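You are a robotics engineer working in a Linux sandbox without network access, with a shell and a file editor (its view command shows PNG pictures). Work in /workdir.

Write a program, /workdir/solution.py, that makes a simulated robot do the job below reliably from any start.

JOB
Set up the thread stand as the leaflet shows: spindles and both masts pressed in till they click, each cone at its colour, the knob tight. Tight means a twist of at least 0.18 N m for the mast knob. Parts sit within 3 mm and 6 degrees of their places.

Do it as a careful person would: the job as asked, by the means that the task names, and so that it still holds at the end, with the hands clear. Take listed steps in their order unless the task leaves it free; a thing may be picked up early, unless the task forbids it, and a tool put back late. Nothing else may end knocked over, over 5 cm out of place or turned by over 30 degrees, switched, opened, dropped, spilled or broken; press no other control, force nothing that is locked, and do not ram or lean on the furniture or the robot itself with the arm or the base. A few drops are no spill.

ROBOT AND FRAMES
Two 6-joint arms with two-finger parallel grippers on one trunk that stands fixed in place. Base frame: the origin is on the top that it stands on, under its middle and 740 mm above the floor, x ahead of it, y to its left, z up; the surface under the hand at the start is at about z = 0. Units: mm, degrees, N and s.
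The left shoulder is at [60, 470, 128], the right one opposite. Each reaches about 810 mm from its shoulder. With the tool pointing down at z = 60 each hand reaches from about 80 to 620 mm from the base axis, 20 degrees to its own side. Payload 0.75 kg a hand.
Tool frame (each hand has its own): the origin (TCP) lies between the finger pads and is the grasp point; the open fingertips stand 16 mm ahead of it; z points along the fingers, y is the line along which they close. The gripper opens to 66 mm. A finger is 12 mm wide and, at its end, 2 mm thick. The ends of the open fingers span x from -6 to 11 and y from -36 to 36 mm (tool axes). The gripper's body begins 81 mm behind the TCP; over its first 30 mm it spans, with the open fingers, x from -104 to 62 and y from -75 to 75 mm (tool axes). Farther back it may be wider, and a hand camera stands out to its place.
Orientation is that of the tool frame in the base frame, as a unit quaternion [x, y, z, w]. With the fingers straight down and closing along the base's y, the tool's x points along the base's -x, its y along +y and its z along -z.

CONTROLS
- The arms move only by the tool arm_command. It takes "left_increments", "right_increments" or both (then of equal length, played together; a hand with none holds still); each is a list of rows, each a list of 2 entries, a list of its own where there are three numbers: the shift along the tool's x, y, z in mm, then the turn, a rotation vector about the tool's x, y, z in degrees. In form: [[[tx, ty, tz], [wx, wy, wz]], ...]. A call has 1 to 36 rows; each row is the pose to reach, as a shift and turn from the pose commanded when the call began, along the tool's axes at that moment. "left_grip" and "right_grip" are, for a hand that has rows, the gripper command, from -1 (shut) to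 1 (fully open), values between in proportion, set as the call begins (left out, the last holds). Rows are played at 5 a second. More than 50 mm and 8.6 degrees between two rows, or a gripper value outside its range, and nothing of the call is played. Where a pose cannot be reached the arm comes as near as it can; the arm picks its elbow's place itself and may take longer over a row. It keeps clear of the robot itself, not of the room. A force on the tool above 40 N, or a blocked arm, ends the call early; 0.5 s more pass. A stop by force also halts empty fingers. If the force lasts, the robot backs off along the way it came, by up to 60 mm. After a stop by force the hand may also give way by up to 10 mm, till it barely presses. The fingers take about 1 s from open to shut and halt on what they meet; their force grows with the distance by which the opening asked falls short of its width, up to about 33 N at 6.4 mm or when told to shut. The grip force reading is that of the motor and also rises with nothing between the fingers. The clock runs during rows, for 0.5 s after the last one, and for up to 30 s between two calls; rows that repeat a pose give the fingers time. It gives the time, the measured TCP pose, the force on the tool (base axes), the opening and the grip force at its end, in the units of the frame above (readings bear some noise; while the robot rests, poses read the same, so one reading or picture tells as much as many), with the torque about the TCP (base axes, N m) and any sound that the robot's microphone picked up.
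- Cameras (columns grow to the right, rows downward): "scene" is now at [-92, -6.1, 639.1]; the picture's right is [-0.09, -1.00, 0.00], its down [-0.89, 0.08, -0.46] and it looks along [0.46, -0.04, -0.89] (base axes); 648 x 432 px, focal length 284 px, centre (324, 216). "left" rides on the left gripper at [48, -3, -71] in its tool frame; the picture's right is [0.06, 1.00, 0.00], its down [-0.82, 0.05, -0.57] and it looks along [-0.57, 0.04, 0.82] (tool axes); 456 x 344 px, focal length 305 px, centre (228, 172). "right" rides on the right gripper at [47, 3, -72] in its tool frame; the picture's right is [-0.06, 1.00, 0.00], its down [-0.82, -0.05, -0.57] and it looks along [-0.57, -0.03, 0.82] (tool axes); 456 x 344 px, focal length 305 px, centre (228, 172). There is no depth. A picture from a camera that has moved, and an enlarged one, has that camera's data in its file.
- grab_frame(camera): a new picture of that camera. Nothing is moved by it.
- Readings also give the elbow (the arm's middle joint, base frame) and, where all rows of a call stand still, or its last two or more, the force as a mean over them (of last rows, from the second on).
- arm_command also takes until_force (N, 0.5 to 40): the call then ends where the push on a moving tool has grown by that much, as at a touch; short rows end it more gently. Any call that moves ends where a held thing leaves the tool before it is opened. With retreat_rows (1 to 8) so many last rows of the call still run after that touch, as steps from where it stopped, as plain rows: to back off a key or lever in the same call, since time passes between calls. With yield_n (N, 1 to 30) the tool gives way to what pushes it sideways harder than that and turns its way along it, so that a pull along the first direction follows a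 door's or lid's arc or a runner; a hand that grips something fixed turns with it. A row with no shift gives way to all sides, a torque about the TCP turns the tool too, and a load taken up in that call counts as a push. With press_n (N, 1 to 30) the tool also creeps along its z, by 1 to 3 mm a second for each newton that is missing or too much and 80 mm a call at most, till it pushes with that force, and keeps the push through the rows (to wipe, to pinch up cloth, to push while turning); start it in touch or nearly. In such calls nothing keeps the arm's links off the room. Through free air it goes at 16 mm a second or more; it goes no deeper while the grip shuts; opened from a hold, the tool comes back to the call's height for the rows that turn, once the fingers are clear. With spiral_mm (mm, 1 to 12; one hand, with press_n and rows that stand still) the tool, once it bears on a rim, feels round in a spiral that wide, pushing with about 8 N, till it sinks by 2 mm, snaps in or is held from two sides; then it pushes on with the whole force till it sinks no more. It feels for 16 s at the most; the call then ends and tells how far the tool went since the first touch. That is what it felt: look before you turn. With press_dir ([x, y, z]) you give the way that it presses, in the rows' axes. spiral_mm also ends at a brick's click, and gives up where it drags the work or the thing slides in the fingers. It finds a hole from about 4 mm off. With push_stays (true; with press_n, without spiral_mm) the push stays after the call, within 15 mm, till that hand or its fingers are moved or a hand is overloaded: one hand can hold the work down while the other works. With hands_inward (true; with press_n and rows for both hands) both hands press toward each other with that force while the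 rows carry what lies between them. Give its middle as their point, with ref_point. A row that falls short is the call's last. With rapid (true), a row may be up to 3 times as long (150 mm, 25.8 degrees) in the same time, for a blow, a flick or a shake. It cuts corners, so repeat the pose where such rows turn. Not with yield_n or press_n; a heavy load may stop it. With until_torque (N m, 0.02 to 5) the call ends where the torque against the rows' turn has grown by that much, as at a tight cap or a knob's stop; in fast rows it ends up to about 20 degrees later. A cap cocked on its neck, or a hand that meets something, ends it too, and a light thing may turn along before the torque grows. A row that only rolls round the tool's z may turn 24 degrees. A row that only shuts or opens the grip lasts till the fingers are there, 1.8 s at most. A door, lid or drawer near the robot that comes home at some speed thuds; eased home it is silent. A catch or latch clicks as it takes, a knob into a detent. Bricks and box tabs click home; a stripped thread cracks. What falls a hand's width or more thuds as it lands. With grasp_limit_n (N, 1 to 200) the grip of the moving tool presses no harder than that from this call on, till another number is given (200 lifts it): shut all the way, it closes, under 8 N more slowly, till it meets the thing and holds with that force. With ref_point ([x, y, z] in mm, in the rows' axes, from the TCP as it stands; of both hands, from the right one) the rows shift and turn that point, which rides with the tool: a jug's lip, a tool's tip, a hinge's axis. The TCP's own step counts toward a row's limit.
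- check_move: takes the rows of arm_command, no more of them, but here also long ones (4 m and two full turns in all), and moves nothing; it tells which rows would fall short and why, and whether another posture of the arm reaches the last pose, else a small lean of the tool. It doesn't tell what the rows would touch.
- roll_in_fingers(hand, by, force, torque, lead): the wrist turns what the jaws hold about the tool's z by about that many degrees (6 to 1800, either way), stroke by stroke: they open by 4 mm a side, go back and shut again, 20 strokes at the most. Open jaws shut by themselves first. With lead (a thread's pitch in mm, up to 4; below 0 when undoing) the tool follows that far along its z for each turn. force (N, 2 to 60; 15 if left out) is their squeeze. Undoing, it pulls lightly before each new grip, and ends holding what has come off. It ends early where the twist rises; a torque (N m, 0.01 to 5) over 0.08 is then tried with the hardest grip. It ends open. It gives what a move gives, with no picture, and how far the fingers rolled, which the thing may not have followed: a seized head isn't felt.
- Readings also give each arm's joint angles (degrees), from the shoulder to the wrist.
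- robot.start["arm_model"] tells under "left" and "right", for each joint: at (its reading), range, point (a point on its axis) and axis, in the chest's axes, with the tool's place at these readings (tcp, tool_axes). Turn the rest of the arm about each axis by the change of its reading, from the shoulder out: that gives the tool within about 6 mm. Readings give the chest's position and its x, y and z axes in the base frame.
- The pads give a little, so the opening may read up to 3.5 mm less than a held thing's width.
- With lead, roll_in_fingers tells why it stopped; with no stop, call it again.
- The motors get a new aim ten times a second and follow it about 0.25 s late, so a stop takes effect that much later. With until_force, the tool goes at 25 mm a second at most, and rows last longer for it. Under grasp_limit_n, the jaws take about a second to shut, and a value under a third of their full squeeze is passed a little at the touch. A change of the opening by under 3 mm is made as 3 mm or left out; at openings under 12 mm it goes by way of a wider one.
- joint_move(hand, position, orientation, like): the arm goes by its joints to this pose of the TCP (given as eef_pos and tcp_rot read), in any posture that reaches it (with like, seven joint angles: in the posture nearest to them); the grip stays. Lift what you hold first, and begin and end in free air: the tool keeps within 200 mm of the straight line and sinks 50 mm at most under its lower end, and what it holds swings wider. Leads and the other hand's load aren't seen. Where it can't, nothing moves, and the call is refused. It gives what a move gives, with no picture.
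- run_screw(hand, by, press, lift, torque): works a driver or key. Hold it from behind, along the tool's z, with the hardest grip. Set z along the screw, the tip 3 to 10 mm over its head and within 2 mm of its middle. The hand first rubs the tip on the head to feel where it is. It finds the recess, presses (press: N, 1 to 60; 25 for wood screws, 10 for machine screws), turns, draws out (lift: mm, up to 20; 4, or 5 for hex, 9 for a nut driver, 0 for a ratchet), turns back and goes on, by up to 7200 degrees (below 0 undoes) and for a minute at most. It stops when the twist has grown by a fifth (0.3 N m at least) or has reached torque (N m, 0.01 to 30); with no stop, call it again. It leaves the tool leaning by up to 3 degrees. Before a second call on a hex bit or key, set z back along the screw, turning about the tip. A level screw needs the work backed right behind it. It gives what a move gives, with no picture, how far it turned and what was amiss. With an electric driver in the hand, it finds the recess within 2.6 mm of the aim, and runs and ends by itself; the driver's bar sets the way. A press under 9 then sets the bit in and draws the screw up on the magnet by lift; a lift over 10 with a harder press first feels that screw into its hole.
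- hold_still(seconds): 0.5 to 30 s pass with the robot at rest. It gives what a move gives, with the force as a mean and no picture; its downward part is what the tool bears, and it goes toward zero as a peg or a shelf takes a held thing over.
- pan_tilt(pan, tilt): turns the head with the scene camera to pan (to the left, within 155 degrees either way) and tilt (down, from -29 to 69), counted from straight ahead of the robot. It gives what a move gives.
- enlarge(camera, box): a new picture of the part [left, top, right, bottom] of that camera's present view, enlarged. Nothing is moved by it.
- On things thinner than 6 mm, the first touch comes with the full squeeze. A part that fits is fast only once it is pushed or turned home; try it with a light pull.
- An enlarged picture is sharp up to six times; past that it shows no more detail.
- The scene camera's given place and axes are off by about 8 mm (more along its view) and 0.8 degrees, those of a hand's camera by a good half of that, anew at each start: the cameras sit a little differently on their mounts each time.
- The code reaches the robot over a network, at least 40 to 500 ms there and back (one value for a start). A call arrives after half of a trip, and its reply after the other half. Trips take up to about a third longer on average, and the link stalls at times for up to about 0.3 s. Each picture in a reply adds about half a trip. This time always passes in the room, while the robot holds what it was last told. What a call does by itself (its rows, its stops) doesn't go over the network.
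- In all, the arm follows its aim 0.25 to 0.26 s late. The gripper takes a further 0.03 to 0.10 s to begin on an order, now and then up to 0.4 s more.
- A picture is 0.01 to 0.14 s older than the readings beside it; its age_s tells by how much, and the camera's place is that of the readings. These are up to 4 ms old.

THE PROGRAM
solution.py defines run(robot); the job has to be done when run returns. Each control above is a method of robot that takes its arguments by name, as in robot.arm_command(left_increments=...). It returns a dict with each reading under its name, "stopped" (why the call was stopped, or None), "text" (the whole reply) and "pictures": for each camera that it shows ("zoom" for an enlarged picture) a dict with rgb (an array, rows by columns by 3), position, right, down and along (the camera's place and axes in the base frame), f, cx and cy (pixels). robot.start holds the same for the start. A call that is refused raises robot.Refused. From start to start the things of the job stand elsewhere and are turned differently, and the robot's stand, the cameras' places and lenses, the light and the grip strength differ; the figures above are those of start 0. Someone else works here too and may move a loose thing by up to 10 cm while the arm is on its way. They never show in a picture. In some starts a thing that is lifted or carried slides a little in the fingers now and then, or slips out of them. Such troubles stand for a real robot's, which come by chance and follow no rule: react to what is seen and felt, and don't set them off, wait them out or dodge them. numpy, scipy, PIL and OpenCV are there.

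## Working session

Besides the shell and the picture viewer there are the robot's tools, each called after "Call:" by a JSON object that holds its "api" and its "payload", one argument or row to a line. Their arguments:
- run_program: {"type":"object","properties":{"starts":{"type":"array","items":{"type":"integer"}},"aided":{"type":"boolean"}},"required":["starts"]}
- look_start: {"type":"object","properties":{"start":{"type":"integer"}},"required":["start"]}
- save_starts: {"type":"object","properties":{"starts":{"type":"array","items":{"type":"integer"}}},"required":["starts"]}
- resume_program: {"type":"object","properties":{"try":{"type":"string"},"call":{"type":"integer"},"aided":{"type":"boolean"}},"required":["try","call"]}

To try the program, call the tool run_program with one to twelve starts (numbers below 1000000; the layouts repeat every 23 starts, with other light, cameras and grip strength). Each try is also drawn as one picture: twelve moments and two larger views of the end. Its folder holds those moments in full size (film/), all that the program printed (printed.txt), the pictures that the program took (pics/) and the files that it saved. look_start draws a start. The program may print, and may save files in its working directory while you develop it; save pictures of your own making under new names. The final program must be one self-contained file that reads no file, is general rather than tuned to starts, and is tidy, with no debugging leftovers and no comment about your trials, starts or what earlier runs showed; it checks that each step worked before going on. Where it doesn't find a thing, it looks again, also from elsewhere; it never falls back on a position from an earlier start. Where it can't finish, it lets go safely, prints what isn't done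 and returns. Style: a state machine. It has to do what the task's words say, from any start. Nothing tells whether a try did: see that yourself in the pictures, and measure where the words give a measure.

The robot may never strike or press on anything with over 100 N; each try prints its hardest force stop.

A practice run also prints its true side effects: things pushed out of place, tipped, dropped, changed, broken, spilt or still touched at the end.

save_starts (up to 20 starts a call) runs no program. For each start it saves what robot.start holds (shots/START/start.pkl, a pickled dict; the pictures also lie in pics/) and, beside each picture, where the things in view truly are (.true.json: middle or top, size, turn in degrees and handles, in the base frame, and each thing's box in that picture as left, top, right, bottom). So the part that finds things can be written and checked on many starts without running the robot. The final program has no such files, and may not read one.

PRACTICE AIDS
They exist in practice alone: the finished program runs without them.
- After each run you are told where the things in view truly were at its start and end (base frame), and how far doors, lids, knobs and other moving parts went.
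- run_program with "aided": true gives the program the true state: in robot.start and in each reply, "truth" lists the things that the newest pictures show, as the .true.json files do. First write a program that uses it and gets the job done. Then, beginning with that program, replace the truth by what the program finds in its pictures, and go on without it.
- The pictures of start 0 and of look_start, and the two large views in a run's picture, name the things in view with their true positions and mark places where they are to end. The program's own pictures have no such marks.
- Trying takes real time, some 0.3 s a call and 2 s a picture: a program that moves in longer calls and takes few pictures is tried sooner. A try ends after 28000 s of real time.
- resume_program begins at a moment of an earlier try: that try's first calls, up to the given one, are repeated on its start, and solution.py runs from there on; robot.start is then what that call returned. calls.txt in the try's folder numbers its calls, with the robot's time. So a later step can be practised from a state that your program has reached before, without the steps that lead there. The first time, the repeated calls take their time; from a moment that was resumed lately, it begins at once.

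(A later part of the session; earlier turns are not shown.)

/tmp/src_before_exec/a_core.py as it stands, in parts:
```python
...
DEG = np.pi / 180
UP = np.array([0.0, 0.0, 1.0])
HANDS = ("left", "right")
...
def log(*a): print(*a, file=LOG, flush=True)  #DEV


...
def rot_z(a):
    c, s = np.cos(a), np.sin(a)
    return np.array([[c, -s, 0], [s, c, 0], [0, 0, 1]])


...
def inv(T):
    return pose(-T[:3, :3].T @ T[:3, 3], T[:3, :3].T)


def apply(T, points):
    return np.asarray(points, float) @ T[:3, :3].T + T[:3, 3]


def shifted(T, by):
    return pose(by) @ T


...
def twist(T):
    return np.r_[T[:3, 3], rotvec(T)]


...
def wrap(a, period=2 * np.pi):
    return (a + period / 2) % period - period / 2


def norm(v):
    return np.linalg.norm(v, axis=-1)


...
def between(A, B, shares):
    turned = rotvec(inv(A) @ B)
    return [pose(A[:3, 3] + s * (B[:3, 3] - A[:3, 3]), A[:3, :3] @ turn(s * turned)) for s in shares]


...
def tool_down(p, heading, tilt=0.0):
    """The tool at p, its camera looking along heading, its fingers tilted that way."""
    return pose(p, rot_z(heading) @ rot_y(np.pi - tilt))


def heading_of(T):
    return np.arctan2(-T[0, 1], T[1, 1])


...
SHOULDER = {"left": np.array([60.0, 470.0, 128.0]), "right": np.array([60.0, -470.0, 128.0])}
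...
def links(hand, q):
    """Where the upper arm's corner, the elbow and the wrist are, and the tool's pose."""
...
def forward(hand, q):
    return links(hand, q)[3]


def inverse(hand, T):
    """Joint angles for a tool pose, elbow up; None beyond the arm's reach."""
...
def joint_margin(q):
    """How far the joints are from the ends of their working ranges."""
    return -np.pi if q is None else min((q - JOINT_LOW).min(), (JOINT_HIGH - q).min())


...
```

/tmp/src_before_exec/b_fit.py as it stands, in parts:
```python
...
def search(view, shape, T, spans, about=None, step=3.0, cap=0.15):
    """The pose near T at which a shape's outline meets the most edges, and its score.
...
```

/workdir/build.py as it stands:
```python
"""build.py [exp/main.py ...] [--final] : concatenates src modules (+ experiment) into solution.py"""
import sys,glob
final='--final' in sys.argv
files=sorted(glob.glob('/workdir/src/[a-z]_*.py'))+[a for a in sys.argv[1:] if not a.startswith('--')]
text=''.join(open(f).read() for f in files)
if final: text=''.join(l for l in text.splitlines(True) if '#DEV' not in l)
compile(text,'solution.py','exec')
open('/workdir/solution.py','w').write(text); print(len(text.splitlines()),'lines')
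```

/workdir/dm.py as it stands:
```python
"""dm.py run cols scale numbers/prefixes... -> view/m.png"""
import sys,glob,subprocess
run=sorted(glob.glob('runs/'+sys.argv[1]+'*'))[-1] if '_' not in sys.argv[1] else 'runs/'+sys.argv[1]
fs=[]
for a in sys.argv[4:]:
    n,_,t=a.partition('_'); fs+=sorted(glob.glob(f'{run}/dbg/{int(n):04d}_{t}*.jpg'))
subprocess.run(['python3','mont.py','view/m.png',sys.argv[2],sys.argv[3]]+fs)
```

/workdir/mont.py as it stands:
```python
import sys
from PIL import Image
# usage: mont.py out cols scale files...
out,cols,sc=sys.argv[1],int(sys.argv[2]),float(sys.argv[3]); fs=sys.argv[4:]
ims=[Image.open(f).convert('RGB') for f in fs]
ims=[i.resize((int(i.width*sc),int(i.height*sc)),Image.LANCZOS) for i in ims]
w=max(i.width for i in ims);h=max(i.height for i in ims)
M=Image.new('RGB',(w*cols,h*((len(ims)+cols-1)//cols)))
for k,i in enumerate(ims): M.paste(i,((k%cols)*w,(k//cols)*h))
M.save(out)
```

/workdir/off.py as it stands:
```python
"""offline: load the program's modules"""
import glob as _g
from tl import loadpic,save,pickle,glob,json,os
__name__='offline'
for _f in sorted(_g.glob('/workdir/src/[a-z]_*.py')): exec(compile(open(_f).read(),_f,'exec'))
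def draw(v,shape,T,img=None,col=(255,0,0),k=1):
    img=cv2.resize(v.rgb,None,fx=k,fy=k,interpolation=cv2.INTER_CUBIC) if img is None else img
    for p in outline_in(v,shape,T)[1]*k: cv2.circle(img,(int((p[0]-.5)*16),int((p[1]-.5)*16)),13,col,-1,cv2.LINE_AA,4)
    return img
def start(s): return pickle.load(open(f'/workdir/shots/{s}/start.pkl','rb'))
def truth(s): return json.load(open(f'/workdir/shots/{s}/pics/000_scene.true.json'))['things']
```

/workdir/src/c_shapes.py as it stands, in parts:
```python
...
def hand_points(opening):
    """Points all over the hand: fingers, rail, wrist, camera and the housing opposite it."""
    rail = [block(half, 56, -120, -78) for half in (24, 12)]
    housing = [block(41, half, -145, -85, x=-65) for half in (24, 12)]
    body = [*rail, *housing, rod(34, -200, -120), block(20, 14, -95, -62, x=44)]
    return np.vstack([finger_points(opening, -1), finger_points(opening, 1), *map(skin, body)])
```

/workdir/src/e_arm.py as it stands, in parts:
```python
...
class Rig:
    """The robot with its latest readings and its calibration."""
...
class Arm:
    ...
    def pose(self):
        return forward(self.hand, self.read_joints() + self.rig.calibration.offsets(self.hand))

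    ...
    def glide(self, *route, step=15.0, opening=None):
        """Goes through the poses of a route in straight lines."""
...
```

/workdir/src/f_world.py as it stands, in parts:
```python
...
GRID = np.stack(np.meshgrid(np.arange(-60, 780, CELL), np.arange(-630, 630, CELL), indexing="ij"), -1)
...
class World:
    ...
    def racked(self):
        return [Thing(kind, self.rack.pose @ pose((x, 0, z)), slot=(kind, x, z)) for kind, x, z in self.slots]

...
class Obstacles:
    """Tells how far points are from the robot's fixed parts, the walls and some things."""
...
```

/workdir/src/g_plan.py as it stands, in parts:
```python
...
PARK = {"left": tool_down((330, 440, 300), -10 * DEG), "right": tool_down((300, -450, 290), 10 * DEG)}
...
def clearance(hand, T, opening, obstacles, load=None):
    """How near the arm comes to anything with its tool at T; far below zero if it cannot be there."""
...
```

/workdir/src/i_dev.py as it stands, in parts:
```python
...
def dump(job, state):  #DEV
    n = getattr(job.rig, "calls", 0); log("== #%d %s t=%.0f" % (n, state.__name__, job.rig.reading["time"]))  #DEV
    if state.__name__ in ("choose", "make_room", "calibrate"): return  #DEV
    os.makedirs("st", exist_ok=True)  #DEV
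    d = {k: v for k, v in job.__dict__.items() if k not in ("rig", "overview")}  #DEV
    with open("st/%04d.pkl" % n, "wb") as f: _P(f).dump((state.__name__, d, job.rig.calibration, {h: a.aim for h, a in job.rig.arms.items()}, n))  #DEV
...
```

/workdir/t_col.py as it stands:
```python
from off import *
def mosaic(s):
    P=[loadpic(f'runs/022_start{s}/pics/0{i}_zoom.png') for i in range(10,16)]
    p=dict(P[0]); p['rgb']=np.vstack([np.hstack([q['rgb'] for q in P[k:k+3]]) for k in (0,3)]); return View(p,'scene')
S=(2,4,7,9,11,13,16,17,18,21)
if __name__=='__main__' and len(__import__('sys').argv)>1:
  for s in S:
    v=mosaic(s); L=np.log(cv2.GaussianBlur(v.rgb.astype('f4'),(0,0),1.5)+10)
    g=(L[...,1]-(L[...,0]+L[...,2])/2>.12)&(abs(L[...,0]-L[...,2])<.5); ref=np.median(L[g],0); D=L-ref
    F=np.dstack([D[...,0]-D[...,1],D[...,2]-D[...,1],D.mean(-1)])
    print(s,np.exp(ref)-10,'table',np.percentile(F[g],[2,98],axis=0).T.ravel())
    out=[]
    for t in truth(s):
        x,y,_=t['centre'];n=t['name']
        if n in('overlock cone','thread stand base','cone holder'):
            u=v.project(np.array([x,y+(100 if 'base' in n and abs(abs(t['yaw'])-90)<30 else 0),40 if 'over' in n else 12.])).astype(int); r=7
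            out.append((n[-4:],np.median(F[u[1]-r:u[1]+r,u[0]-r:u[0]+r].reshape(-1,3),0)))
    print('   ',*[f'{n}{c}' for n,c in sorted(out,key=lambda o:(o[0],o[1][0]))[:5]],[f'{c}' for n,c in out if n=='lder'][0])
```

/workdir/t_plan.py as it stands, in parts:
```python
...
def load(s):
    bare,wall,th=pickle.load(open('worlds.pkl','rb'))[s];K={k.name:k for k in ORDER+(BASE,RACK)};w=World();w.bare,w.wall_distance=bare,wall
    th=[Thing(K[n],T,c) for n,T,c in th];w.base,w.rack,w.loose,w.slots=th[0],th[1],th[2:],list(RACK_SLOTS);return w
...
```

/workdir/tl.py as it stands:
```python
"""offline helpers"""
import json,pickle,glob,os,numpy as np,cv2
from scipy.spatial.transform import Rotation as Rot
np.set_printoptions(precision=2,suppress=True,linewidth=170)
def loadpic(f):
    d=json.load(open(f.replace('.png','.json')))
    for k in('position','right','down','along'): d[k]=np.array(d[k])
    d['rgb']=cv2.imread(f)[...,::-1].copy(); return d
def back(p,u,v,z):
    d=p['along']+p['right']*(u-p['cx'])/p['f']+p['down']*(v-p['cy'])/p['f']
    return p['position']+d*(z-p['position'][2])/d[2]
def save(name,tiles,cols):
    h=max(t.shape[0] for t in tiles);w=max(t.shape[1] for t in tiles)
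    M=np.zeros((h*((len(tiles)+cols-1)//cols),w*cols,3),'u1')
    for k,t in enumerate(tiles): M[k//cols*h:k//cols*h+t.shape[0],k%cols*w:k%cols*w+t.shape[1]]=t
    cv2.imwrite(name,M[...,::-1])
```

```bash
cd /workdir; grep -vE "seen|arm_command \[\]" runs/025_start0/log.txt | cut -c1-110 | awk '/^pick lower mast/{f=1} f' | grep -vE "^== " | sed 's/^ *//' 
```

```text
pick lower mast [ 338.66 -421.17    4.  ] to 0.0 [260.79 -78.6   12.  ] right 0.0 cost 0.0
#427 mast q=0.65 n=44 d [-4.8 -2.3  0.1 -0.   0.1 -1. ] at [ 337.2 -416.     4.1]
glide [1.97 0.81 1.21] [-0.2  0.   0.1] z 147.0 [-1.1, 0.4, 1.8]
#429 mast q=0.75 n=51 d [-0.4 -0.   0.3  0.1  0.1 -0.3] at [ 337.3 -415.8    4.3]
glide [-0.31 -0.54  0.94] [ 0.4 -0.2 -0.3] z 142.0 [2.7, 1.6, 0.4]
glide [ 0.45 -0.43 -1.17] [-0.3  0.4  0.1] z 138.0 [-0.1, -0.1, 2.3]
opening 0 15.3 33.0
held [-1.18  0.05  2.09  0.29  0.38 -0.14]
glide [-2.02  0.47 -0.19] [-0.1 -0.2 -0.1] z 155.9 [1.2, 0.1, -2.8]
#435 held_mast q=0.91 n=52 d [-1.1  0.2  1.2  0.2 -0.1 -0.1] at [259.4 -76.4  54.3]
glide [-0.6  -1.21  0.25] [-0.1 -0.1  0.1] z 177.7 [-0.6, 0.1, 0.8]
glide [ 0.96 -0.38  1.61] [ 0.3 -0.  -0.1] z 172.7 [0.0, 0.0, 0.0]
glide [ 0.28 -0.46 -0.85] [-0.  -0.1 -0. ] z 164.7 [1.1, -0.1, 0.9]
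glide [-0.03  0.    1.34] [-0.  -0.1 -0.1] z 142.2 [1.0, 0.1, 7.7]
opening 35.5 35.1 0.0
glide [-0.37  0.17 -0.8 ] [ 0.1 -0.   0. ] z 196.6 [0.7, 0.8, -3.6]
#443 mast q=0.77 n=51 d [-0.3  0.3  0.1  0.   0.1  0.1] at [260.6 -78.3  12.1]
press lower mast right
glide [-0.56 -0.31  2.57] [ 0.5 -0.2  0.1] z 195.0 [2.7, 4.5, 0.8]
glide [-0.36  0.4   2.09] [0.2 0.  0.2] z 191.0 [0.8, 0.5, 2.0]
glide [ 0.13  0.42 -0.4 ] [-0.1  0.3 -0.2] z 187.0 [0.1, 1.0, 4.7]
press 12 [ 0.7   0.31 -0.1 ] F [1.0, 1.7, 15.1]
press 18 [ 0.8   0.51 -0.1 ] F [0.1, 0.2, 17.0]
#450 arm_command ['heard: snap']
press 23 [ 0.21 -0.09 -1.19] F [0.3, -0.9, 21.3]
glide [-0.07 -0.21 -0.29] [-0.1  0.  -0.1] z 203.0 [-0.2, 0.9, -1.9]
pick mast extension [ 233.67 -304.58    0.  ] to 0.0 [260.79 -78.6  151.5 ] right 10.0 cost 0.2
#454 extension q=0.74 n=58 d [-0.7 -1.2 -0.  -0.1 -0.1 14.3] at [ 234.9 -305.3   -0. ]
glide [ 0.59 -0.11  0.23] [ 0.  -0.1 -0.1] z 86.2 [0.0, -0.9, 1.2]
#456 extension q=0.75 n=43 d [ 0.  -0.4 -0.1  0.  -0.2 -1.7] at [ 235.3 -305.4   -0.1]
glide [ 0.67  1.09 -1.03] [-0.1  0.4  0.1] z 81.2 [-0.2, -0.1, 1.8]
glide [ 0.11 -0.34  1.16] [ 0.3 -0.3 -0.3] z 77.3 [3.2, 0.9, -1.3]
opening 0 15.0 32.7
held [-0.17  0.35 -1.26  0.36  0.28  0.18]
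glide [-0.34 -0.93 -0.51] [-0.2  0.1 -0.1] z 98.6 [0.6, 1.0, -2.8]
#462 held_extension q=0.67 n=33 d [-0.1 -0.1 -0.2 -0.1  0.2  0. ] at [262.4 -77.7 183.8]
#462 base q=1.00 n=59 d [-0.   0.3  0.   0.   0.   0. ] at [261.1 -78.6   0. ]
glide [-0.55 -0.45 -0.26] [-0.2 -0.1 -0. ] z 256.8 [2.9, 4.9, 1.0]
glide [-0.88 -0.14  0.99] [ 0.2  0.3 -0. ] z 251.8 [2.1, 4.6, 1.0]
glide [ 0.72 -0.41  1.82] [ 0.  -0.2  0.3] z 243.8 [1.6, 2.9, 2.4]
glide [-0.09  0.23  0.51] [ 0.3 -0.3 -0.1] z 229.8 [1.8, 3.5, 2.0]
opening 35.3 35.1 0.1
glide [ 0.46  0.42 -3.69] [-0.1  0.4 -0.1] z 296.2 [-0.8, -3.3, -2.8]
#470 extension q=0.65 n=51 d [ 0.7  0.6  0.1 -0.   0.1  5.4] at [260.6 -77.8 151.6]
press mast extension right
glide [0.58 1.3  1.5 ] [-0.1 -0.1 -0.2] z 291.8 [2.1, 4.1, 2.4]
glide [-0.79  0.5  -0.22] [0.1 0.1 0.2] z 287.8 [2.6, 4.5, 2.3]
glide [-0.77 -0.69  0.66] [ 0.5 -0.2  0. ] z 283.8 [1.2, 4.6, 3.5]
press 12 [ 0.61 -1.1   0.02] F [0.3, 0.5, 1.6]
#476 arm_command ['heard: snap']
press 18 [-0.18 -2.21 -1.68] F [2.5, 4.2, 15.3]
glide [ 0.08 -0.32 -2.27] [-0.6  0.1  0. ] z 299.8 [-2.0, -3.4, -3.1]
pick guide bar [169.18  41.33   0.  ] to 0.0 [261.1 -78.6 241.5] right 0.0 cost 1.5
#480 bar q=0.51 n=57 d [-2.  -2.8  0.  -0.   0.   1.3] at [171.8  39.1   0. ]
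glide [ 2.2  -0.37 -1.  ] [ 0.  -0.2 -0.4] z 27.5 [0.6, 0.4, 1.7]
#482 bar q=0.64 n=49 d [ 0.5  3.2 -0.   0.   0.  -1.3] at [168.6  39.8  -0. ]
glide [-2.14  0.41  0.29] [-0.3  0.2  0.1] z 22.5 [1.0, -0.7, 1.8]
glide [ 0.82  0.25 -0.1 ] [-0.2  0.   0. ] z 18.5 [0.9, 1.0, 1.6]
opening 0 23.1 33.1
held [ 0.12  1.48  2.51  0.16 -0.04 -0.05]
glide [ 0.28 -2.14 -3.28] [-0.2 -0.2  0. ] z 36.0 [-1.0, -0.1, -2.9]
#488 held_bar q=1.00 n=58 d [-0.   0.4  0.7 -0.   0.3  0. ] at [260.3 -79.5 282. ]
glide [ 1.39  0.23 -1.66] [-0.3  0.2  0. ] z 289.8 [2.6, 5.3, 1.8]
glide [ 0.14 -0.29  0.62] [-0.   0.1 -0. ] z 284.8 [2.9, 5.5, 2.2]
glide [-0.01  0.01 -0.07] [ 0.1 -0.  -0.1] z 276.8 [2.5, 5.1, 0.3]
glide [-0.51 -0.28  2.34] [ 0.1 -0.3  0. ] z 256.3 [2.4, 2.1, 2.0]
opening 43.2 43.2 0.0
glide [ 0.05  1.02 -1.51] [-0.1  0.1  0. ] z 283.5 [-2.6, -5.0, -3.1]
#496 bar q=1.00 n=108 d [-0.3  0.3  0.3 -0.   0.1 -0. ] at [260.8 -78.9 241.8]
pick knob [ 164.03 -373.84    0.  ] to 0.0 [261.1 -78.6 261. ] right 0.0 cost 4.0
#498 knob q=0.92 n=57 d [ 0.1 -0.5  0.   0.   0.  -0. ] at [ 164.5 -373.9    0. ]
#499 arm_command ["right hand out of reach, approached as far as the arm can: row 2 (row 2: the arm woul
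glide [-0.06  0.72 19.77] [ 0.  -0.1 -0.2] z 29.0 [-0.6, -0.7, 1.9]
#500 knob q=0.89 n=55 d [ 0.1 -0.3 -0.   0.  -0.  -0. ] at [ 164.8 -373.9   -0. ]
#501 arm_command ["right hand out of reach, approached as far as the arm can: row 2 (row 2: the arm woul
glide [-0.46  0.6  24.47] [ 0.  -0.1 -0.2] z 24.0 [-0.4, -0.4, 2.2]
#502 arm_command ["right hand out of reach, approached as far as the arm can: row 2 (row 2: the arm woul
glide [-0.56  0.5  28.37] [ 0.  -0.1 -0.2] z 20.0 [-0.7, 0.0, 1.9]
opening 0 0.0 26.3
SETBACK pick the fingers did not get hold of the knob
```

```bash
cd /workdir; grep -E "out of reach" runs/025_start0/log.txt | head -1 | cut -c1-600; grep -rhoE "\(row [0-9]+: [^)]*\)" runs/*/log.txt runs/*/printed.txt | sed 's/row [0-9]*//' | sort | uniq -c; python3 dm.py 025 3 1 480 482 488 496 456 462
```

```text
      #499 arm_command ["right hand out of reach, approached as far as the arm can: row 2 (row 2: the arm would meet the robot's body; short by 4.0 mm and 0.0 degrees)"]
      1 (: the arm is stretched; short by 9.0 mm and 1.0 degrees)
      1 (: the arm would meet the robot's body; short by 3.0 mm and 0.0 degrees)
      1 (: the arm would meet the robot's body; short by 31.0 mm and 0.0 degrees)
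      1 (: the arm would meet the robot's body; short by 4.0 mm and 0.0 degrees)
      1 (: the arm would meet the robot's body; short by 5.0 mm and 0.0 degrees)
```

View /workdir/view/m.png

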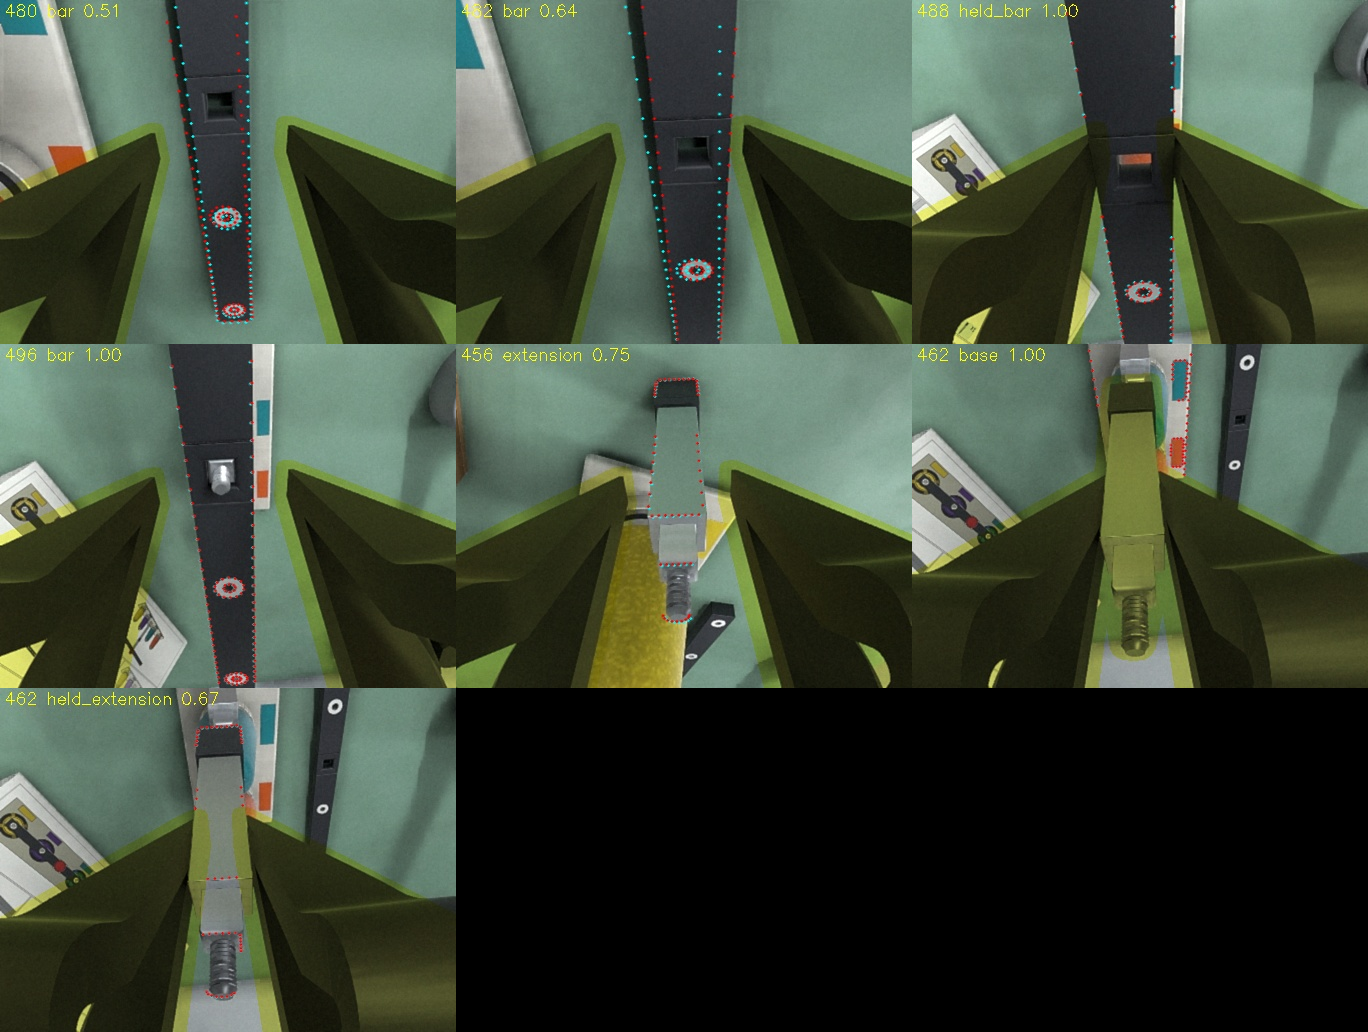

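```bash
cd /workdir; cat > t_near.py <<'EOF'
from t_plan import *
rows=[]
for s in range(23):
    w=load(s)
    for t in w.loose+w.racked():
        p=t.pose[:2,3]; rows.append((min(norm(p-SHOULDER[h][:2]) for h in HANDS),norm(p),t.kind.name,s,p.round()))
print([(round(r[0]),r[2][:4],r[3]) for r in sorted(rows,key=lambda r:r[0])[:22]])
print([(round(r[1]),r[2][:4],r[3],r[4].tolist()) for r in sorted(rows,key=lambda r:r[1])[:14]])
EOF
python3 t_near.py
cat > exp/c1.py <<'EOF'
def run(robot):
    rig=Rig(robot); R=rig.arms['right']
    R.glide(PARK['right'],step=35,opening=50); rig.arms['left'].glide(PARK['left'],step=35)
    out=[]; random=np.random.default_rng(0); C=forward('right',R.aim)
    for k in range(520):
        tilt=random.choice([-30,-15,0,0,15,30,45])*DEG; head=random.uniform(-np.pi,np.pi)
        if k<340:
            u=rot_z(random.uniform(-20,90)*DEG)[:,0]; c=SHOULDER['right']*(1,1,0); r0,r1=300,80
        else:
            u=rot_z(random.uniform(-100,20)*DEG)[:,0]; c=np.zeros(3); r0,r1=260,60
        z=random.choice([18,22,45,85,110,160])
        P=[tool_down(c+u*r+UP*z,head,tilt) for r in np.arange(r0,r1,-10)]
        if joint_margin(inverse('right',P[0]))<5*DEG: continue
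        mid=between(C,P[0],[.5])[0]
        rows=[twist(inv(C)@T) for T in [shifted(mid,UP*60)]+P]
        try: r=robot.check_move(right_increments=[[x[:3].tolist(),(x[3:]/DEG).tolist()] for x in rows])
        except robot.Refused as e: log('refused',e); continue
        out.append((k,P,r['text']))
    pickle.dump(out,open('chk.pkl','wb'))
EOF
python3 build.py exp/c1.py
```

```text
[(139, 'knob', 3), (139, 'knob', 0), (139, 'cone', 14), (141, 'cone', 3), (141, 'cone', 22), (142, 'knob', 22), (142, 'cone', 19), (143, 'cone', 14), (156, 'cone', 5), (164, 'knob', 9), (165, 'cone', 8), (166, 'cone', 13), (166, 'knob', 19), (167, 'cone', 0), (168, 'cone', 11), (171, 'cone', 17), (173, 'cone', 22), (174, 'cone', 8), (174, 'cone', 4), (175, 'mast', 9), (177, 'knob', 18), (181, 'cone', 12)]
[(107, 'guid', 3, [107.0, 0.0]), (109, 'cone', 11, [97.0, -50.0]), (122, 'cone', 9, [121.0, 13.0]), (126, 'cone', 16, [123.0, -28.0]), (129, 'cone', 12, [51.0, -118.0]), (135, 'cone', 16, [111.0, 76.0]), (137, 'cone', 7, [137.0, 0.0]), (141, 'cone', 21, [101.0, -99.0]), (144, 'cone', 20, [125.0, -71.0]), (148, 'cone', 4, [138.0, -54.0]), (153, 'guid', 15, [149.0, 34.0]), (165, 'guid', 12, [161.0, -36.0]), (167, 'guid', 17, [141.0, 89.0]), (169, 'cone', 0, [40.0, 164.0])]
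1922 lines
```

Call:
{"api": "run_program", "payload": {
  "starts": [0]
}}

```text
start 0: the program ran to its end; ended at 37 s after 447 calls; force stops 0; side effects: none; picture: runs/026_start0/film.png
truly, at the start (base frame, mm): thread stand base middle [294.0, -5.0, 20.0], turned -90.0 degrees; cone holder middle [444.0, -402.0, 16.0], turned 111.0 degrees; overlock cone middle [271.0, 283.0, 48.0], turned -175.0 degrees; cone holder middle [156.0, -182.0, 16.0], turned -148.0 degrees; overlock cone middle [40.0, 164.0, 48.0], turned -158.0 degrees; cone holder middle [509.0, -138.0, 16.0], turned 128.0 degrees; overlock cone middle [347.0, 401.0, 48.0], turned -19.0 degrees; cone holder middle [261.0, -520.0, 16.0], turned 113.0 degrees; overlock cone middle [163.0, 339.0, 48.0], turned -9.0 degrees; thread guide bar middle [175.0, 41.0, 7.0], turned 85.0 degrees; spindle middle [370.0, -265.0, 59.0], turned -100.0 degrees; spindle middle [363.0, -302.0, 59.0], turned -100.0 degrees; spindle middle [356.0, -340.0, 59.0], turned -100.0 degrees; spindle middle [349.0, -377.0, 59.0], turned -100.0 degrees; lower mast middle [342.0, -416.0, 83.0], turned -100.0 degrees; mast extension middle [240.0, -306.0, 58.0], turned -77.0 degrees
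truly, at the end (base frame, mm): thread stand base middle [294.0, -5.0, 20.0], turned -90.0 degrees; cone holder middle [444.0, -402.0, 16.0], turned 111.0 degrees; overlock cone middle [271.0, 283.0, 48.0], turned -175.0 degrees; cone holder middle [156.0, -182.0, 16.0], turned -148.0 degrees; overlock cone middle [40.0, 164.0, 48.0], turned -158.0 degrees; cone holder middle [509.0, -138.0, 16.0], turned 128.0 degrees; overlock cone middle [347.0, 401.0, 48.0], turned -19.0 degrees; cone holder middle [261.0, -520.0, 16.0], turned 113.0 degrees; overlock cone middle [163.0, 339.0, 48.0], turned -9.0 degrees; thread guide bar middle [175.0, 41.0, 7.0], turned 85.0 degrees; spindle middle [370.0, -265.0, 59.0], turned -100.0 degrees; spindle middle [363.0, -302.0, 59.0], turned -100.0 degrees; spindle middle [356.0, -340.0, 59.0], turned -100.0 degrees; spindle middle [349.0, -377.0, 59.0], turned -100.0 degrees; lower mast middle [342.0, -416.0, 83.0], turned -100.0 degrees; mast extension middle [240.0, -306.0, 58.0], turned -77.0 degrees
```

```bash
cd /workdir; cat > t_chk.py <<'EOF'
from off import *
import re
D=pickle.load(open('runs/026_start0/chk.pkl','rb'))
for k,P,t in D[:3]+D[-2:]: print(k,t[:520].replace('\n',' | '))
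import collections
print(collections.Counter(m for k,P,t in D for m in re.findall(r'row \d+: ([^;]*)',t)))
EOF
python3 t_chk.py
```

```text
0 right hand would fall short: row 17, 18, 19, 20, 21, 22, 23 (row 17: the arm would meet the robot's body; short by 5.0 mm and 0.0 degrees; no clear posture reaches the last pose from here)
1 right hand would fall short: row 19, 20, 21, 22, 23 (row 19: the arm would meet the robot's body; short by 5.0 mm and 0.0 degrees; no clear posture reaches the last pose from here)
2 right hand would fall short: row 18, 19, 20, 21, 22, 23 (row 18: the arm would meet the robot's body; short by 6.0 mm and 0.0 degrees; no clear posture reaches the last pose from here)
517 every row is in reach
518 right hand would fall short: row 15, 16, 17, 18, 19, 20, 21 (row 15: the arm would meet the robot's body; short by 11.0 mm and 0.0 degrees; no clear posture reaches the last pose from here; it does with the tool turned by [26.0, 1.0, 15.0] degrees about the base axes)
Counter({"the arm would meet the robot's body": 290, 'joint 6 at its end (1 is at the shoulder)': 35, 'joint 5 at its end (1 is at the shoulder)': 2})
```

```bash
cd /workdir; cat > t_chk.py <<'EOF'
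from off import *
import re
D=pickle.load(open('runs/026_start0/chk.pkl','rb'))
edge=[];free=[]
for k,P,t in D:
    m=re.search(r"row (\d+): the arm would meet the robot's body; short by ([\d.]+)",t)
    if m and int(m[1])>2:
        i=int(m[1])-2; sh=float(m[2]); T=between(P[i],P[i-1],[min(sh/10,1)])[0]; edge.append((k,T)); free+=[(k,S) for S in P[:max(i-1,0)]]
    elif 'every' in t: free+=[(k,S) for S in P]
    elif m: print('first',k,t[:100])
pickle.dump((edge,free),open('/tmp/edge.pkl','wb'))
if __name__=='offline':
  obs=Obstacles([],np.full(GRID.shape[:2],500.))
  for grp in (0,1):
    rows=[]
    for k,T in edge:
        if (k>=340)!=grp: continue
        c=np.zeros(2) if grp else SHOULDER['right'][:2]; d=T[:2,3]-c; q=inverse('right',T)
        tilt=np.arcsin(T[:3,2]@rot_z(heading_of(T))[:,0])
        rows.append((T[2,3],tilt/DEG,wrap(heading_of(T)-np.arctan2(d[1],d[0]))/DEG,norm(d),obs.clearance(apply(T,hand_points(50))),q[2]/DEG,q[4]/DEG,joint_margin(q)/DEG,clearance('right',T,50,obs)))
    rows=np.array(rows);print(len(rows),'clearance pct',np.percentile(rows[:,-1],[0,25,50,75,90,100]))
    np.set_printoptions(precision=0);print(rows[np.argsort(-rows[:,-1])][:14])
EOF
python3 t_chk.py
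```

```text
(no output)
```

```bash
cd /workdir; sed -i "s/^if __name__=='offline':/if 1:/" t_chk.py; python3 t_chk.py
```

```text
223 clearance pct [-100.      0.73   10.08   24.96   31.65   50.  ]
[[  45.   45.  -65.  208.   50.  152.   62.   16.   50.]
 [  45.   45.   70.  199.   48.  151.   64.   17.   48.]
 [  45.   45.   75.  195.   47.  149.   66.   17.   47.]
 [  85.  -30.   23.  139.   43.  139.   84.   29.   43.]
 [  85.   30.  126.  144.   43.  142.   81.    9.   43.]
 [  45.  -30.  146.  228.   39.  157.   36.   11.   39.]
 [  45.    0.  129.  169.   39.  152.   53.   16.   39.]
 [  85.   45.  127.  139.   38.  138.   89.    2.   38.]
 [  45.   15.   67.  178.   38.  153.   51.   15.   38.]
 [  45.   15.   63.  179.   38.  153.   50.   15.   38.]
 [  45.  -15. -129.  178.   37.  155.   48.   13.   37.]
 [  45.   45.   41.  209.   37.  163.   51.    5.   37.]
 [  85.   45.  -93.  148.   37.  146.   83.   14.   37.]
 [  85.   45.  110.  139.   35.  143.   86.    7.   35.]]
67 clearance pct [-100.  -29.  -13.   -3.    2.    7.]
[[  22.   30.  118.   90.    7.  117.   51.   37.    7.]
 [  18.    0.   40.   94.    5.   78.   66.   31.    5.]
 [  18.  -30.  132.  134.    5.   75.   93.   26.    5.]
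 [  18.   15.   93.  107.    3.  104.   40.   28.    3.]
 [  22.  -15.   99.  108.    3.   80.   80.   31.    3.]
 [  18.   30.  -97.   98.    2.  108.   64.   37.    2.]
 [  18.   15.   78.  110.    2.  115.   45.   33.    2.]
 [  18.   45.   48.  140.    1.  107.   78.   20.    1.]
 [  22.  -30.   55.   87.    1.  106.   62.   44.    1.]
 [  22.  -30.  115.  118.    1.  110.   67.   46.    1.]
 [  22.   15. -114.   96.   -0.  117.   46.   34.   -0.]
 [  45.   30.  130.   80.   -0.  126.   29.   17.   -0.]
 [  22.    0.  108.  108.   -1.   77.   67.   30.   -1.]
 [  22.   30.  -82.  108.   -1.  115.   57.   44.   -1.]]
```

```bash
cd /workdir; cat > t_chk2.py <<'EOF'
from off import *
from scipy.optimize import least_squares
edge,free=pickle.load(open('/tmp/edge.pkl','rb'))
E=[T for k,T in edge if k<340]
obs=Obstacles([],np.full(GRID.shape[:2],500.))
rows=[]
for T in E:
    q=inverse('right',T); c,e,w,_=links('right',q); S=SHOULDER['right']
    tilt=np.arcsin(T[:3,2]@rot_z(heading_of(T))[:,0])
    rows.append((norm((w-S)[:2]),w[2],norm(w-S),q[1]/DEG,q[2]/DEG,q[3]/DEG,q[4]/DEG,q[5]/DEG,T[2,3],tilt/DEG,clearance('right',T,50,obs),obs.clearance(apply(T,hand_points(50)))))
R=np.array(rows);np.set_printoptions(precision=0)
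print('r_w z_w d q1 q2 q3 q4 q5 z tilt clear hand')
s=R[R[:,10]>8];print(len(s));print(s[np.argsort(s[:,1])][::3])
EOF
python3 t_chk2.py
```

```text
r_w z_w d q1 q2 q3 q4 q5 z tilt clear hand
133
[[ 217.  163.  220.    2.  149.  -44.   63.  151.   22.   45.   16.   35.]
 [ 209.  186.  217.   -4.  149.   44.   66. -146.   45.   45.   47.   47.]
 [ 138.  186.  150.  -18.  163.   64.   51. -133.   45.   45.   37.   37.]
 [ 229.  191.  238.   -2.  145.   17.   64.   21.   18.  -30.   13.   15.]
 [ 168.  195.  181.  -14.  156.  -55.   26.  -86.   22.  -30.   25.   28.]
 [ 172.  195.  184.  -13.  156.   55.   20.   95.   22.  -30.   25.   30.]
 [ 193.  195.  205.   -9.  152.   35.   54.   44.   22.  -30.   25.   33.]
 [ 196.  211.  213.  -12.  150.    7.   56.   19.   18.  -15.   10.   16.]
 [ 157.  211.  178.  -20.  157.  -21.   37. -106.   18.  -15.   10.   38.]
 [ 193.  215.  212.  -14.  150.  -15.   54.  -42.   22.  -15.   22.   24.]
 [ 172.  215.  193.  -18.  154.  -20.   49.  -63.   22.  -15.   22.   23.]
 [ 159.  215.  181.  -21.  156.  -22.   44.  -83.   22.  -15.   22.   24.]
 [ 166.  218.  189.  -20.  155.    0.   45. -117.   18.    0.   10.   21.]
 [ 170.  218.  192.  -19.  154.    0.   45. -128.   18.    0.   10.   28.]
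 [ 170.  218.  192.  -19.  154.   -0.   45.  134.   18.    0.   10.   31.]
 [ 168.  218.  190.  -19.  155.    0.   45.  -97.   18.    0.   10.   22.]
 [ 169.  218.  191.  -19.  154.   -0.   45.   71.   18.    0.   10.   22.]
 [ 218.  218.  236.   -9.  145.   20.   69.   28.   45.  -30.   21.   21.]
 [ 190.  218.  210.  -15.  151.   29.   63. -137.   45.   30.   30.   30.]
 [ 220.  218.  238.   -9.  145.   14.   72.   19.   45.  -30.   12.   12.]
 [ 209.  218.  228.  -11.  147.   24.   67. -146.   45.   30.   26.   26.]
 [ 206.  218.  224.  -12.  148.  -26.   66.  -37.   45.  -30.   31.   31.]
 [ 170.  222.  194.  -20.  154.   -0.   46.   50.   22.    0.   22.   26.]
 [ 160.  222.  185.  -22.  156.   -0.   46.   27.   22.    0.   22.   26.]
 [ 229.  226.  249.   -9.  143.   24.   86. -156.   85.   45.   35.   35.]
 [ 185.  238.  216.  -20.  150.    3.   65.    9.   45.  -15.   14.   14.]
 [ 145.  238.  182.  -29.  156.  -18.   47. -108.   45.  -15.   33.   33.]
 [ 139.  238.  177.  -31.  157.   17.   45.  117.   45.  -15.   21.   21.]
 [ 164.  238.  198.  -24.  153.   19.   51.  -96.   45.   15.   38.   38.]
 [ 128.  238.  169.  -34.  159.   16.   47.  -62.   45.   15.   30.   30.]
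 [ 160.  245.  198.  -27.  153.    0.   54. -117.   45.    0.   29.   29.]
 [ 160.  245.  198.  -27.  153.    0.   54. -106.   45.    0.   27.   27.]
 [ 164.  245.  201.  -26.  152.   -0.   53.   56.   45.    0.   30.   30.]
 [ 170.  245.  206.  -24.  151.   -0.   53.   69.   45.    0.   34.   34.]
 [ 166.  245.  203.  -25.  152.   -0.   53.   99.   45.    0.   32.   32.]
 [ 171.  258.  214.  -26.  150.  -28.   73.  129.   85.   30.   31.   31.]
 [ 149.  258.  197.  -32.  153.  -31.   70.  119.   85.   30.   22.   22.]
 [ 181.  278.  235.  -27.  146.    1.   76.    4.   85.  -15.   28.   28.]
 [ 176.  278.  231.  -28.  146.  -10.   73.  144.   85.   15.   34.   34.]
 [ 143.  278.  207.  -36.  151.   16.   67.   77.   85.  -15.   20.   20.]
 [ 182.  278.  236.  -27.  145.   -6.   75.  159.   85.   15.   24.   24.]
 [ 150.  285.  217.  -35.  149.   -0.   66.   83.   85.    0.   27.   27.]
 [ 150.  285.  217.  -35.  149.   -0.   66.   79.   85.    0.   26.   26.]
 [ 140.  285.  210.  -38.  151.   -0.   67.  113.   85.    0.   13.   13.]
 [ 140.  285.  210.  -38.  151.   -0.   67.  140.   85.    0.   11.   11.]]
```

```bash
cd /workdir; cat > t_chk3.py <<'EOF'
from off import *
edge,free=pickle.load(open('/tmp/edge.pkl','rb'))
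S=SHOULDER['right'];obs=Obstacles([],np.full(GRID.shape[:2],500.))
def seg(p,a,b):
    t=np.clip((p-a)@(b-a)/((b-a)@(b-a)),0,1);return norm(p-a-t[...,None]*(b-a))
def feats(T):
    q=inverse('right',T); c,e,w,_=links('right',q); H=apply(T,hand_points(50)); ax=np.linspace(w,apply(T,(0,0,-100)),6)
    return [seg(ax,S,c).min(),seg(H,S,c).min(),norm(ax-S).min(),norm(H-S).min(),seg(H,S*(1,1,0),S).min(),seg(ax,S*(1,1,0),S).min(),obs.clearance(H),q[2]/DEG]
E=np.array([feats(T) for k,T in edge if k<340]);F=np.array([feats(T) for k,T in free if k<340 and norm(T[:2,3]-S[:2])<230 and joint_margin(inverse('right',T))>0])
np.set_printoptions(precision=0)
print('ax-upper H-upper ax-S H-S H-col ax-col obs q2')
print('edge',*np.percentile(E,[0,10,50,90,100],axis=0),sep='\n');print('free',len(F),*np.percentile(F,[0,1,5,25],axis=0),sep='\n')
best=[]
for i,j in itertools.combinations(range(7),2):
    for a in np.percentile(E[:,i],np.arange(0,101,4)):
        rest=E[(E[:,i]>a)&(E[:,6]>6)]; b=rest[:,j].max() if len(rest) else 0
        best.append((np.mean((F[:,i]>a)&(F[:,j]>b)&(F[:,6]>6)),i,round(a),j,round(b)))
print(sorted(best)[::-1][:6],np.mean(F[:,6]>6))
EOF
python3 t_chk3.py
```

```text
ax-upper H-upper ax-S H-S H-col ax-col obs q2
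edge
[ 90.  22.  90.  22.  22.  90. -50. 138.]
[126.  53. 126.  53.  53. 126. -12. 145.]
[161.  96. 161.  96.  95. 161.  20. 153.]
[185. 114. 185. 115. 111. 184.  35. 160.]
[203. 137. 203. 137. 127. 202.  50. 165.]
free
2454
[102.  28. 102.  28.  28. 102. -47. 113.]
[126.  55. 126.  55.  55. 126.  -8. 122.]
[145.  68. 145.  68.  68. 145.   4. 128.]
[175. 100. 175. 100. 100. 175.  33. 136.]
[(np.float64(0.5603096984515077), 5, 189, 6, 43), (np.float64(0.5525672371638142), 2, 191, 6, 38), (np.float64(0.552159739201304), 0, 191, 6, 38), (np.float64(0.5183374083129584), 1, 116, 5, 195), (np.float64(0.5162999185004075), 4, 119, 5, 195), (np.float64(0.49225753871230643), 1, 116, 2, 199)] 0.9380603096984516
```

```bash
cd /workdir; cat > t_chk3.py <<'EOF'
from off import *
edge,free=pickle.load(open('/tmp/edge.pkl','rb'))
S=SHOULDER['right'];obs=Obstacles([],np.full(GRID.shape[:2],500.))
A=[('tool',x,z) for x in (-60,0,45) for z in range(20,-201,-20)]+[('fore',s,0) for s in (.3,.5,.7,.9)]
B=[('col',x,z) for x in (-60,-30,0,30,60) for z in range(0,201,25)]+[('upper',s,0) for s in (.2,.4,.6,.8)]
def feats(T):
    q=inverse('right',T); c,e,w,_=links('right',q)
    a=np.array([apply(T,(x,0,z)) if n=='tool' else e+(w-e)*x for n,x,z in A]);b=np.array([[S[0]+x,S[1],z] if n=='col' else S+(c-S)*x for n,x,z in B])
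    return norm(a[:,None]-b).ravel()
ok=lambda T:joint_margin(inverse('right',T))>0
ET=[T for k,T in edge if k<340 and ok(T)];FT=[T for k,T in free if k<340 and norm(T[:2,3]-S[:2])<250 and ok(T)]
E=np.array([feats(T) for T in ET]);F=np.array([feats(T) for T in FT]);thr=np.percentile(F,.2,axis=0)
left=np.ones(len(E),bool);print(len(E))
for _ in range(6):
    c=((E<thr+6)&left[:,None]).sum(0);i=c.argmax();print(A[i//len(B)],B[i%len(B)],thr[i].round(),c[i]);left&=~(E[:,i]<thr[i]+6)
Q=lambda T:inverse('right',T)
def f(T):
    q=Q(T);return [1,q[1],q[2],q[4]*np.cos(q[3]),q[4],q[0],q[0]**2,np.cos(q[5]),np.sin(q[5])]
X=np.array([f(T) for T in ET if clearance('right',T,50,obs)>8]);y=X[:,2].copy();X[:,2]=0
c=np.linalg.lstsq(X,y,rcond=None)[0];print(c,np.std(y-X@c)/DEG)
EOF
python3 t_chk3.py
```

```text
213
('tool', 0, -100) ('col', 0, 0) 201.0 63
('tool', 0, -40) ('col', 0, 25) 154.0 32
('tool', 0, -180) ('upper', 0.8, 0) 279.0 15
('fore', 0.3, 0) ('col', 60, 125) 234.0 12
('tool', -60, 0) ('col', 60, 25) 72.0 8
('tool', 0, -40) ('col', -60, 0) 196.0 8
[ 2.84 -0.22  0.   -0.3   0.01 -0.01  0.01  0.01 -0.  ] 1.4682448329397486
```

```bash
cd /workdir; cat > t_chk4.py <<'EOF'
from off import *
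edge,free=pickle.load(open('/tmp/edge.pkl','rb'))
S=SHOULDER['right'];obs=Obstacles([],np.full(GRID.shape[:2],500.))
ok=lambda T:clearance('right',T,50,obs)>4
ET=[T for k,T in edge if k<340 and ok(T)];FT=[T for k,T in free if k<340 and norm(T[:2,3]-S[:2])<230 and ok(T)]
res=[]
for z in range(-180,-19,10):
  for h in range(-120,101,20):
    d=lambda Ts:np.array([norm(T[:3,3]+T[:3,2]*z-(S[0],S[1],h)) for T in Ts]);e,f=d(ET),d(FT);res.append((np.mean(f>e.max()).round(3),z,h,e.max().round(),np.percentile(e,[5,50,95]).round()))
print(len(ET),len(FT),*sorted(res,key=lambda r:-r[0])[:5],sep='\n')
g=lambda T:(lambda q:(q[2]+.22*q[1]+.3*q[4]*np.cos(q[3]))/DEG)(inverse('right',T))
e=np.array([g(T) for T in ET]);f=np.array([g(T) for T in FT]);print(np.percentile(e,[0,5,50,95]),np.mean(f<e.min()))
EOF
python3 t_chk4.py
```

```text
150
2288
(np.float64(0.725), -60, -100, np.float64(290.0), array([240., 258., 287.]))
(np.float64(0.713), -70, -80, np.float64(284.0), array([232., 249., 278.]))
(np.float64(0.709), -60, -120, np.float64(308.0), array([255., 273., 304.]))
(np.float64(0.708), -70, -100, np.float64(300.0), array([247., 264., 295.]))
(np.float64(0.704), -70, -60, np.float64(269.0), array([218., 235., 262.]))
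[156.42 161.37 163.48 165.9 ] 0.49475524475524474
```

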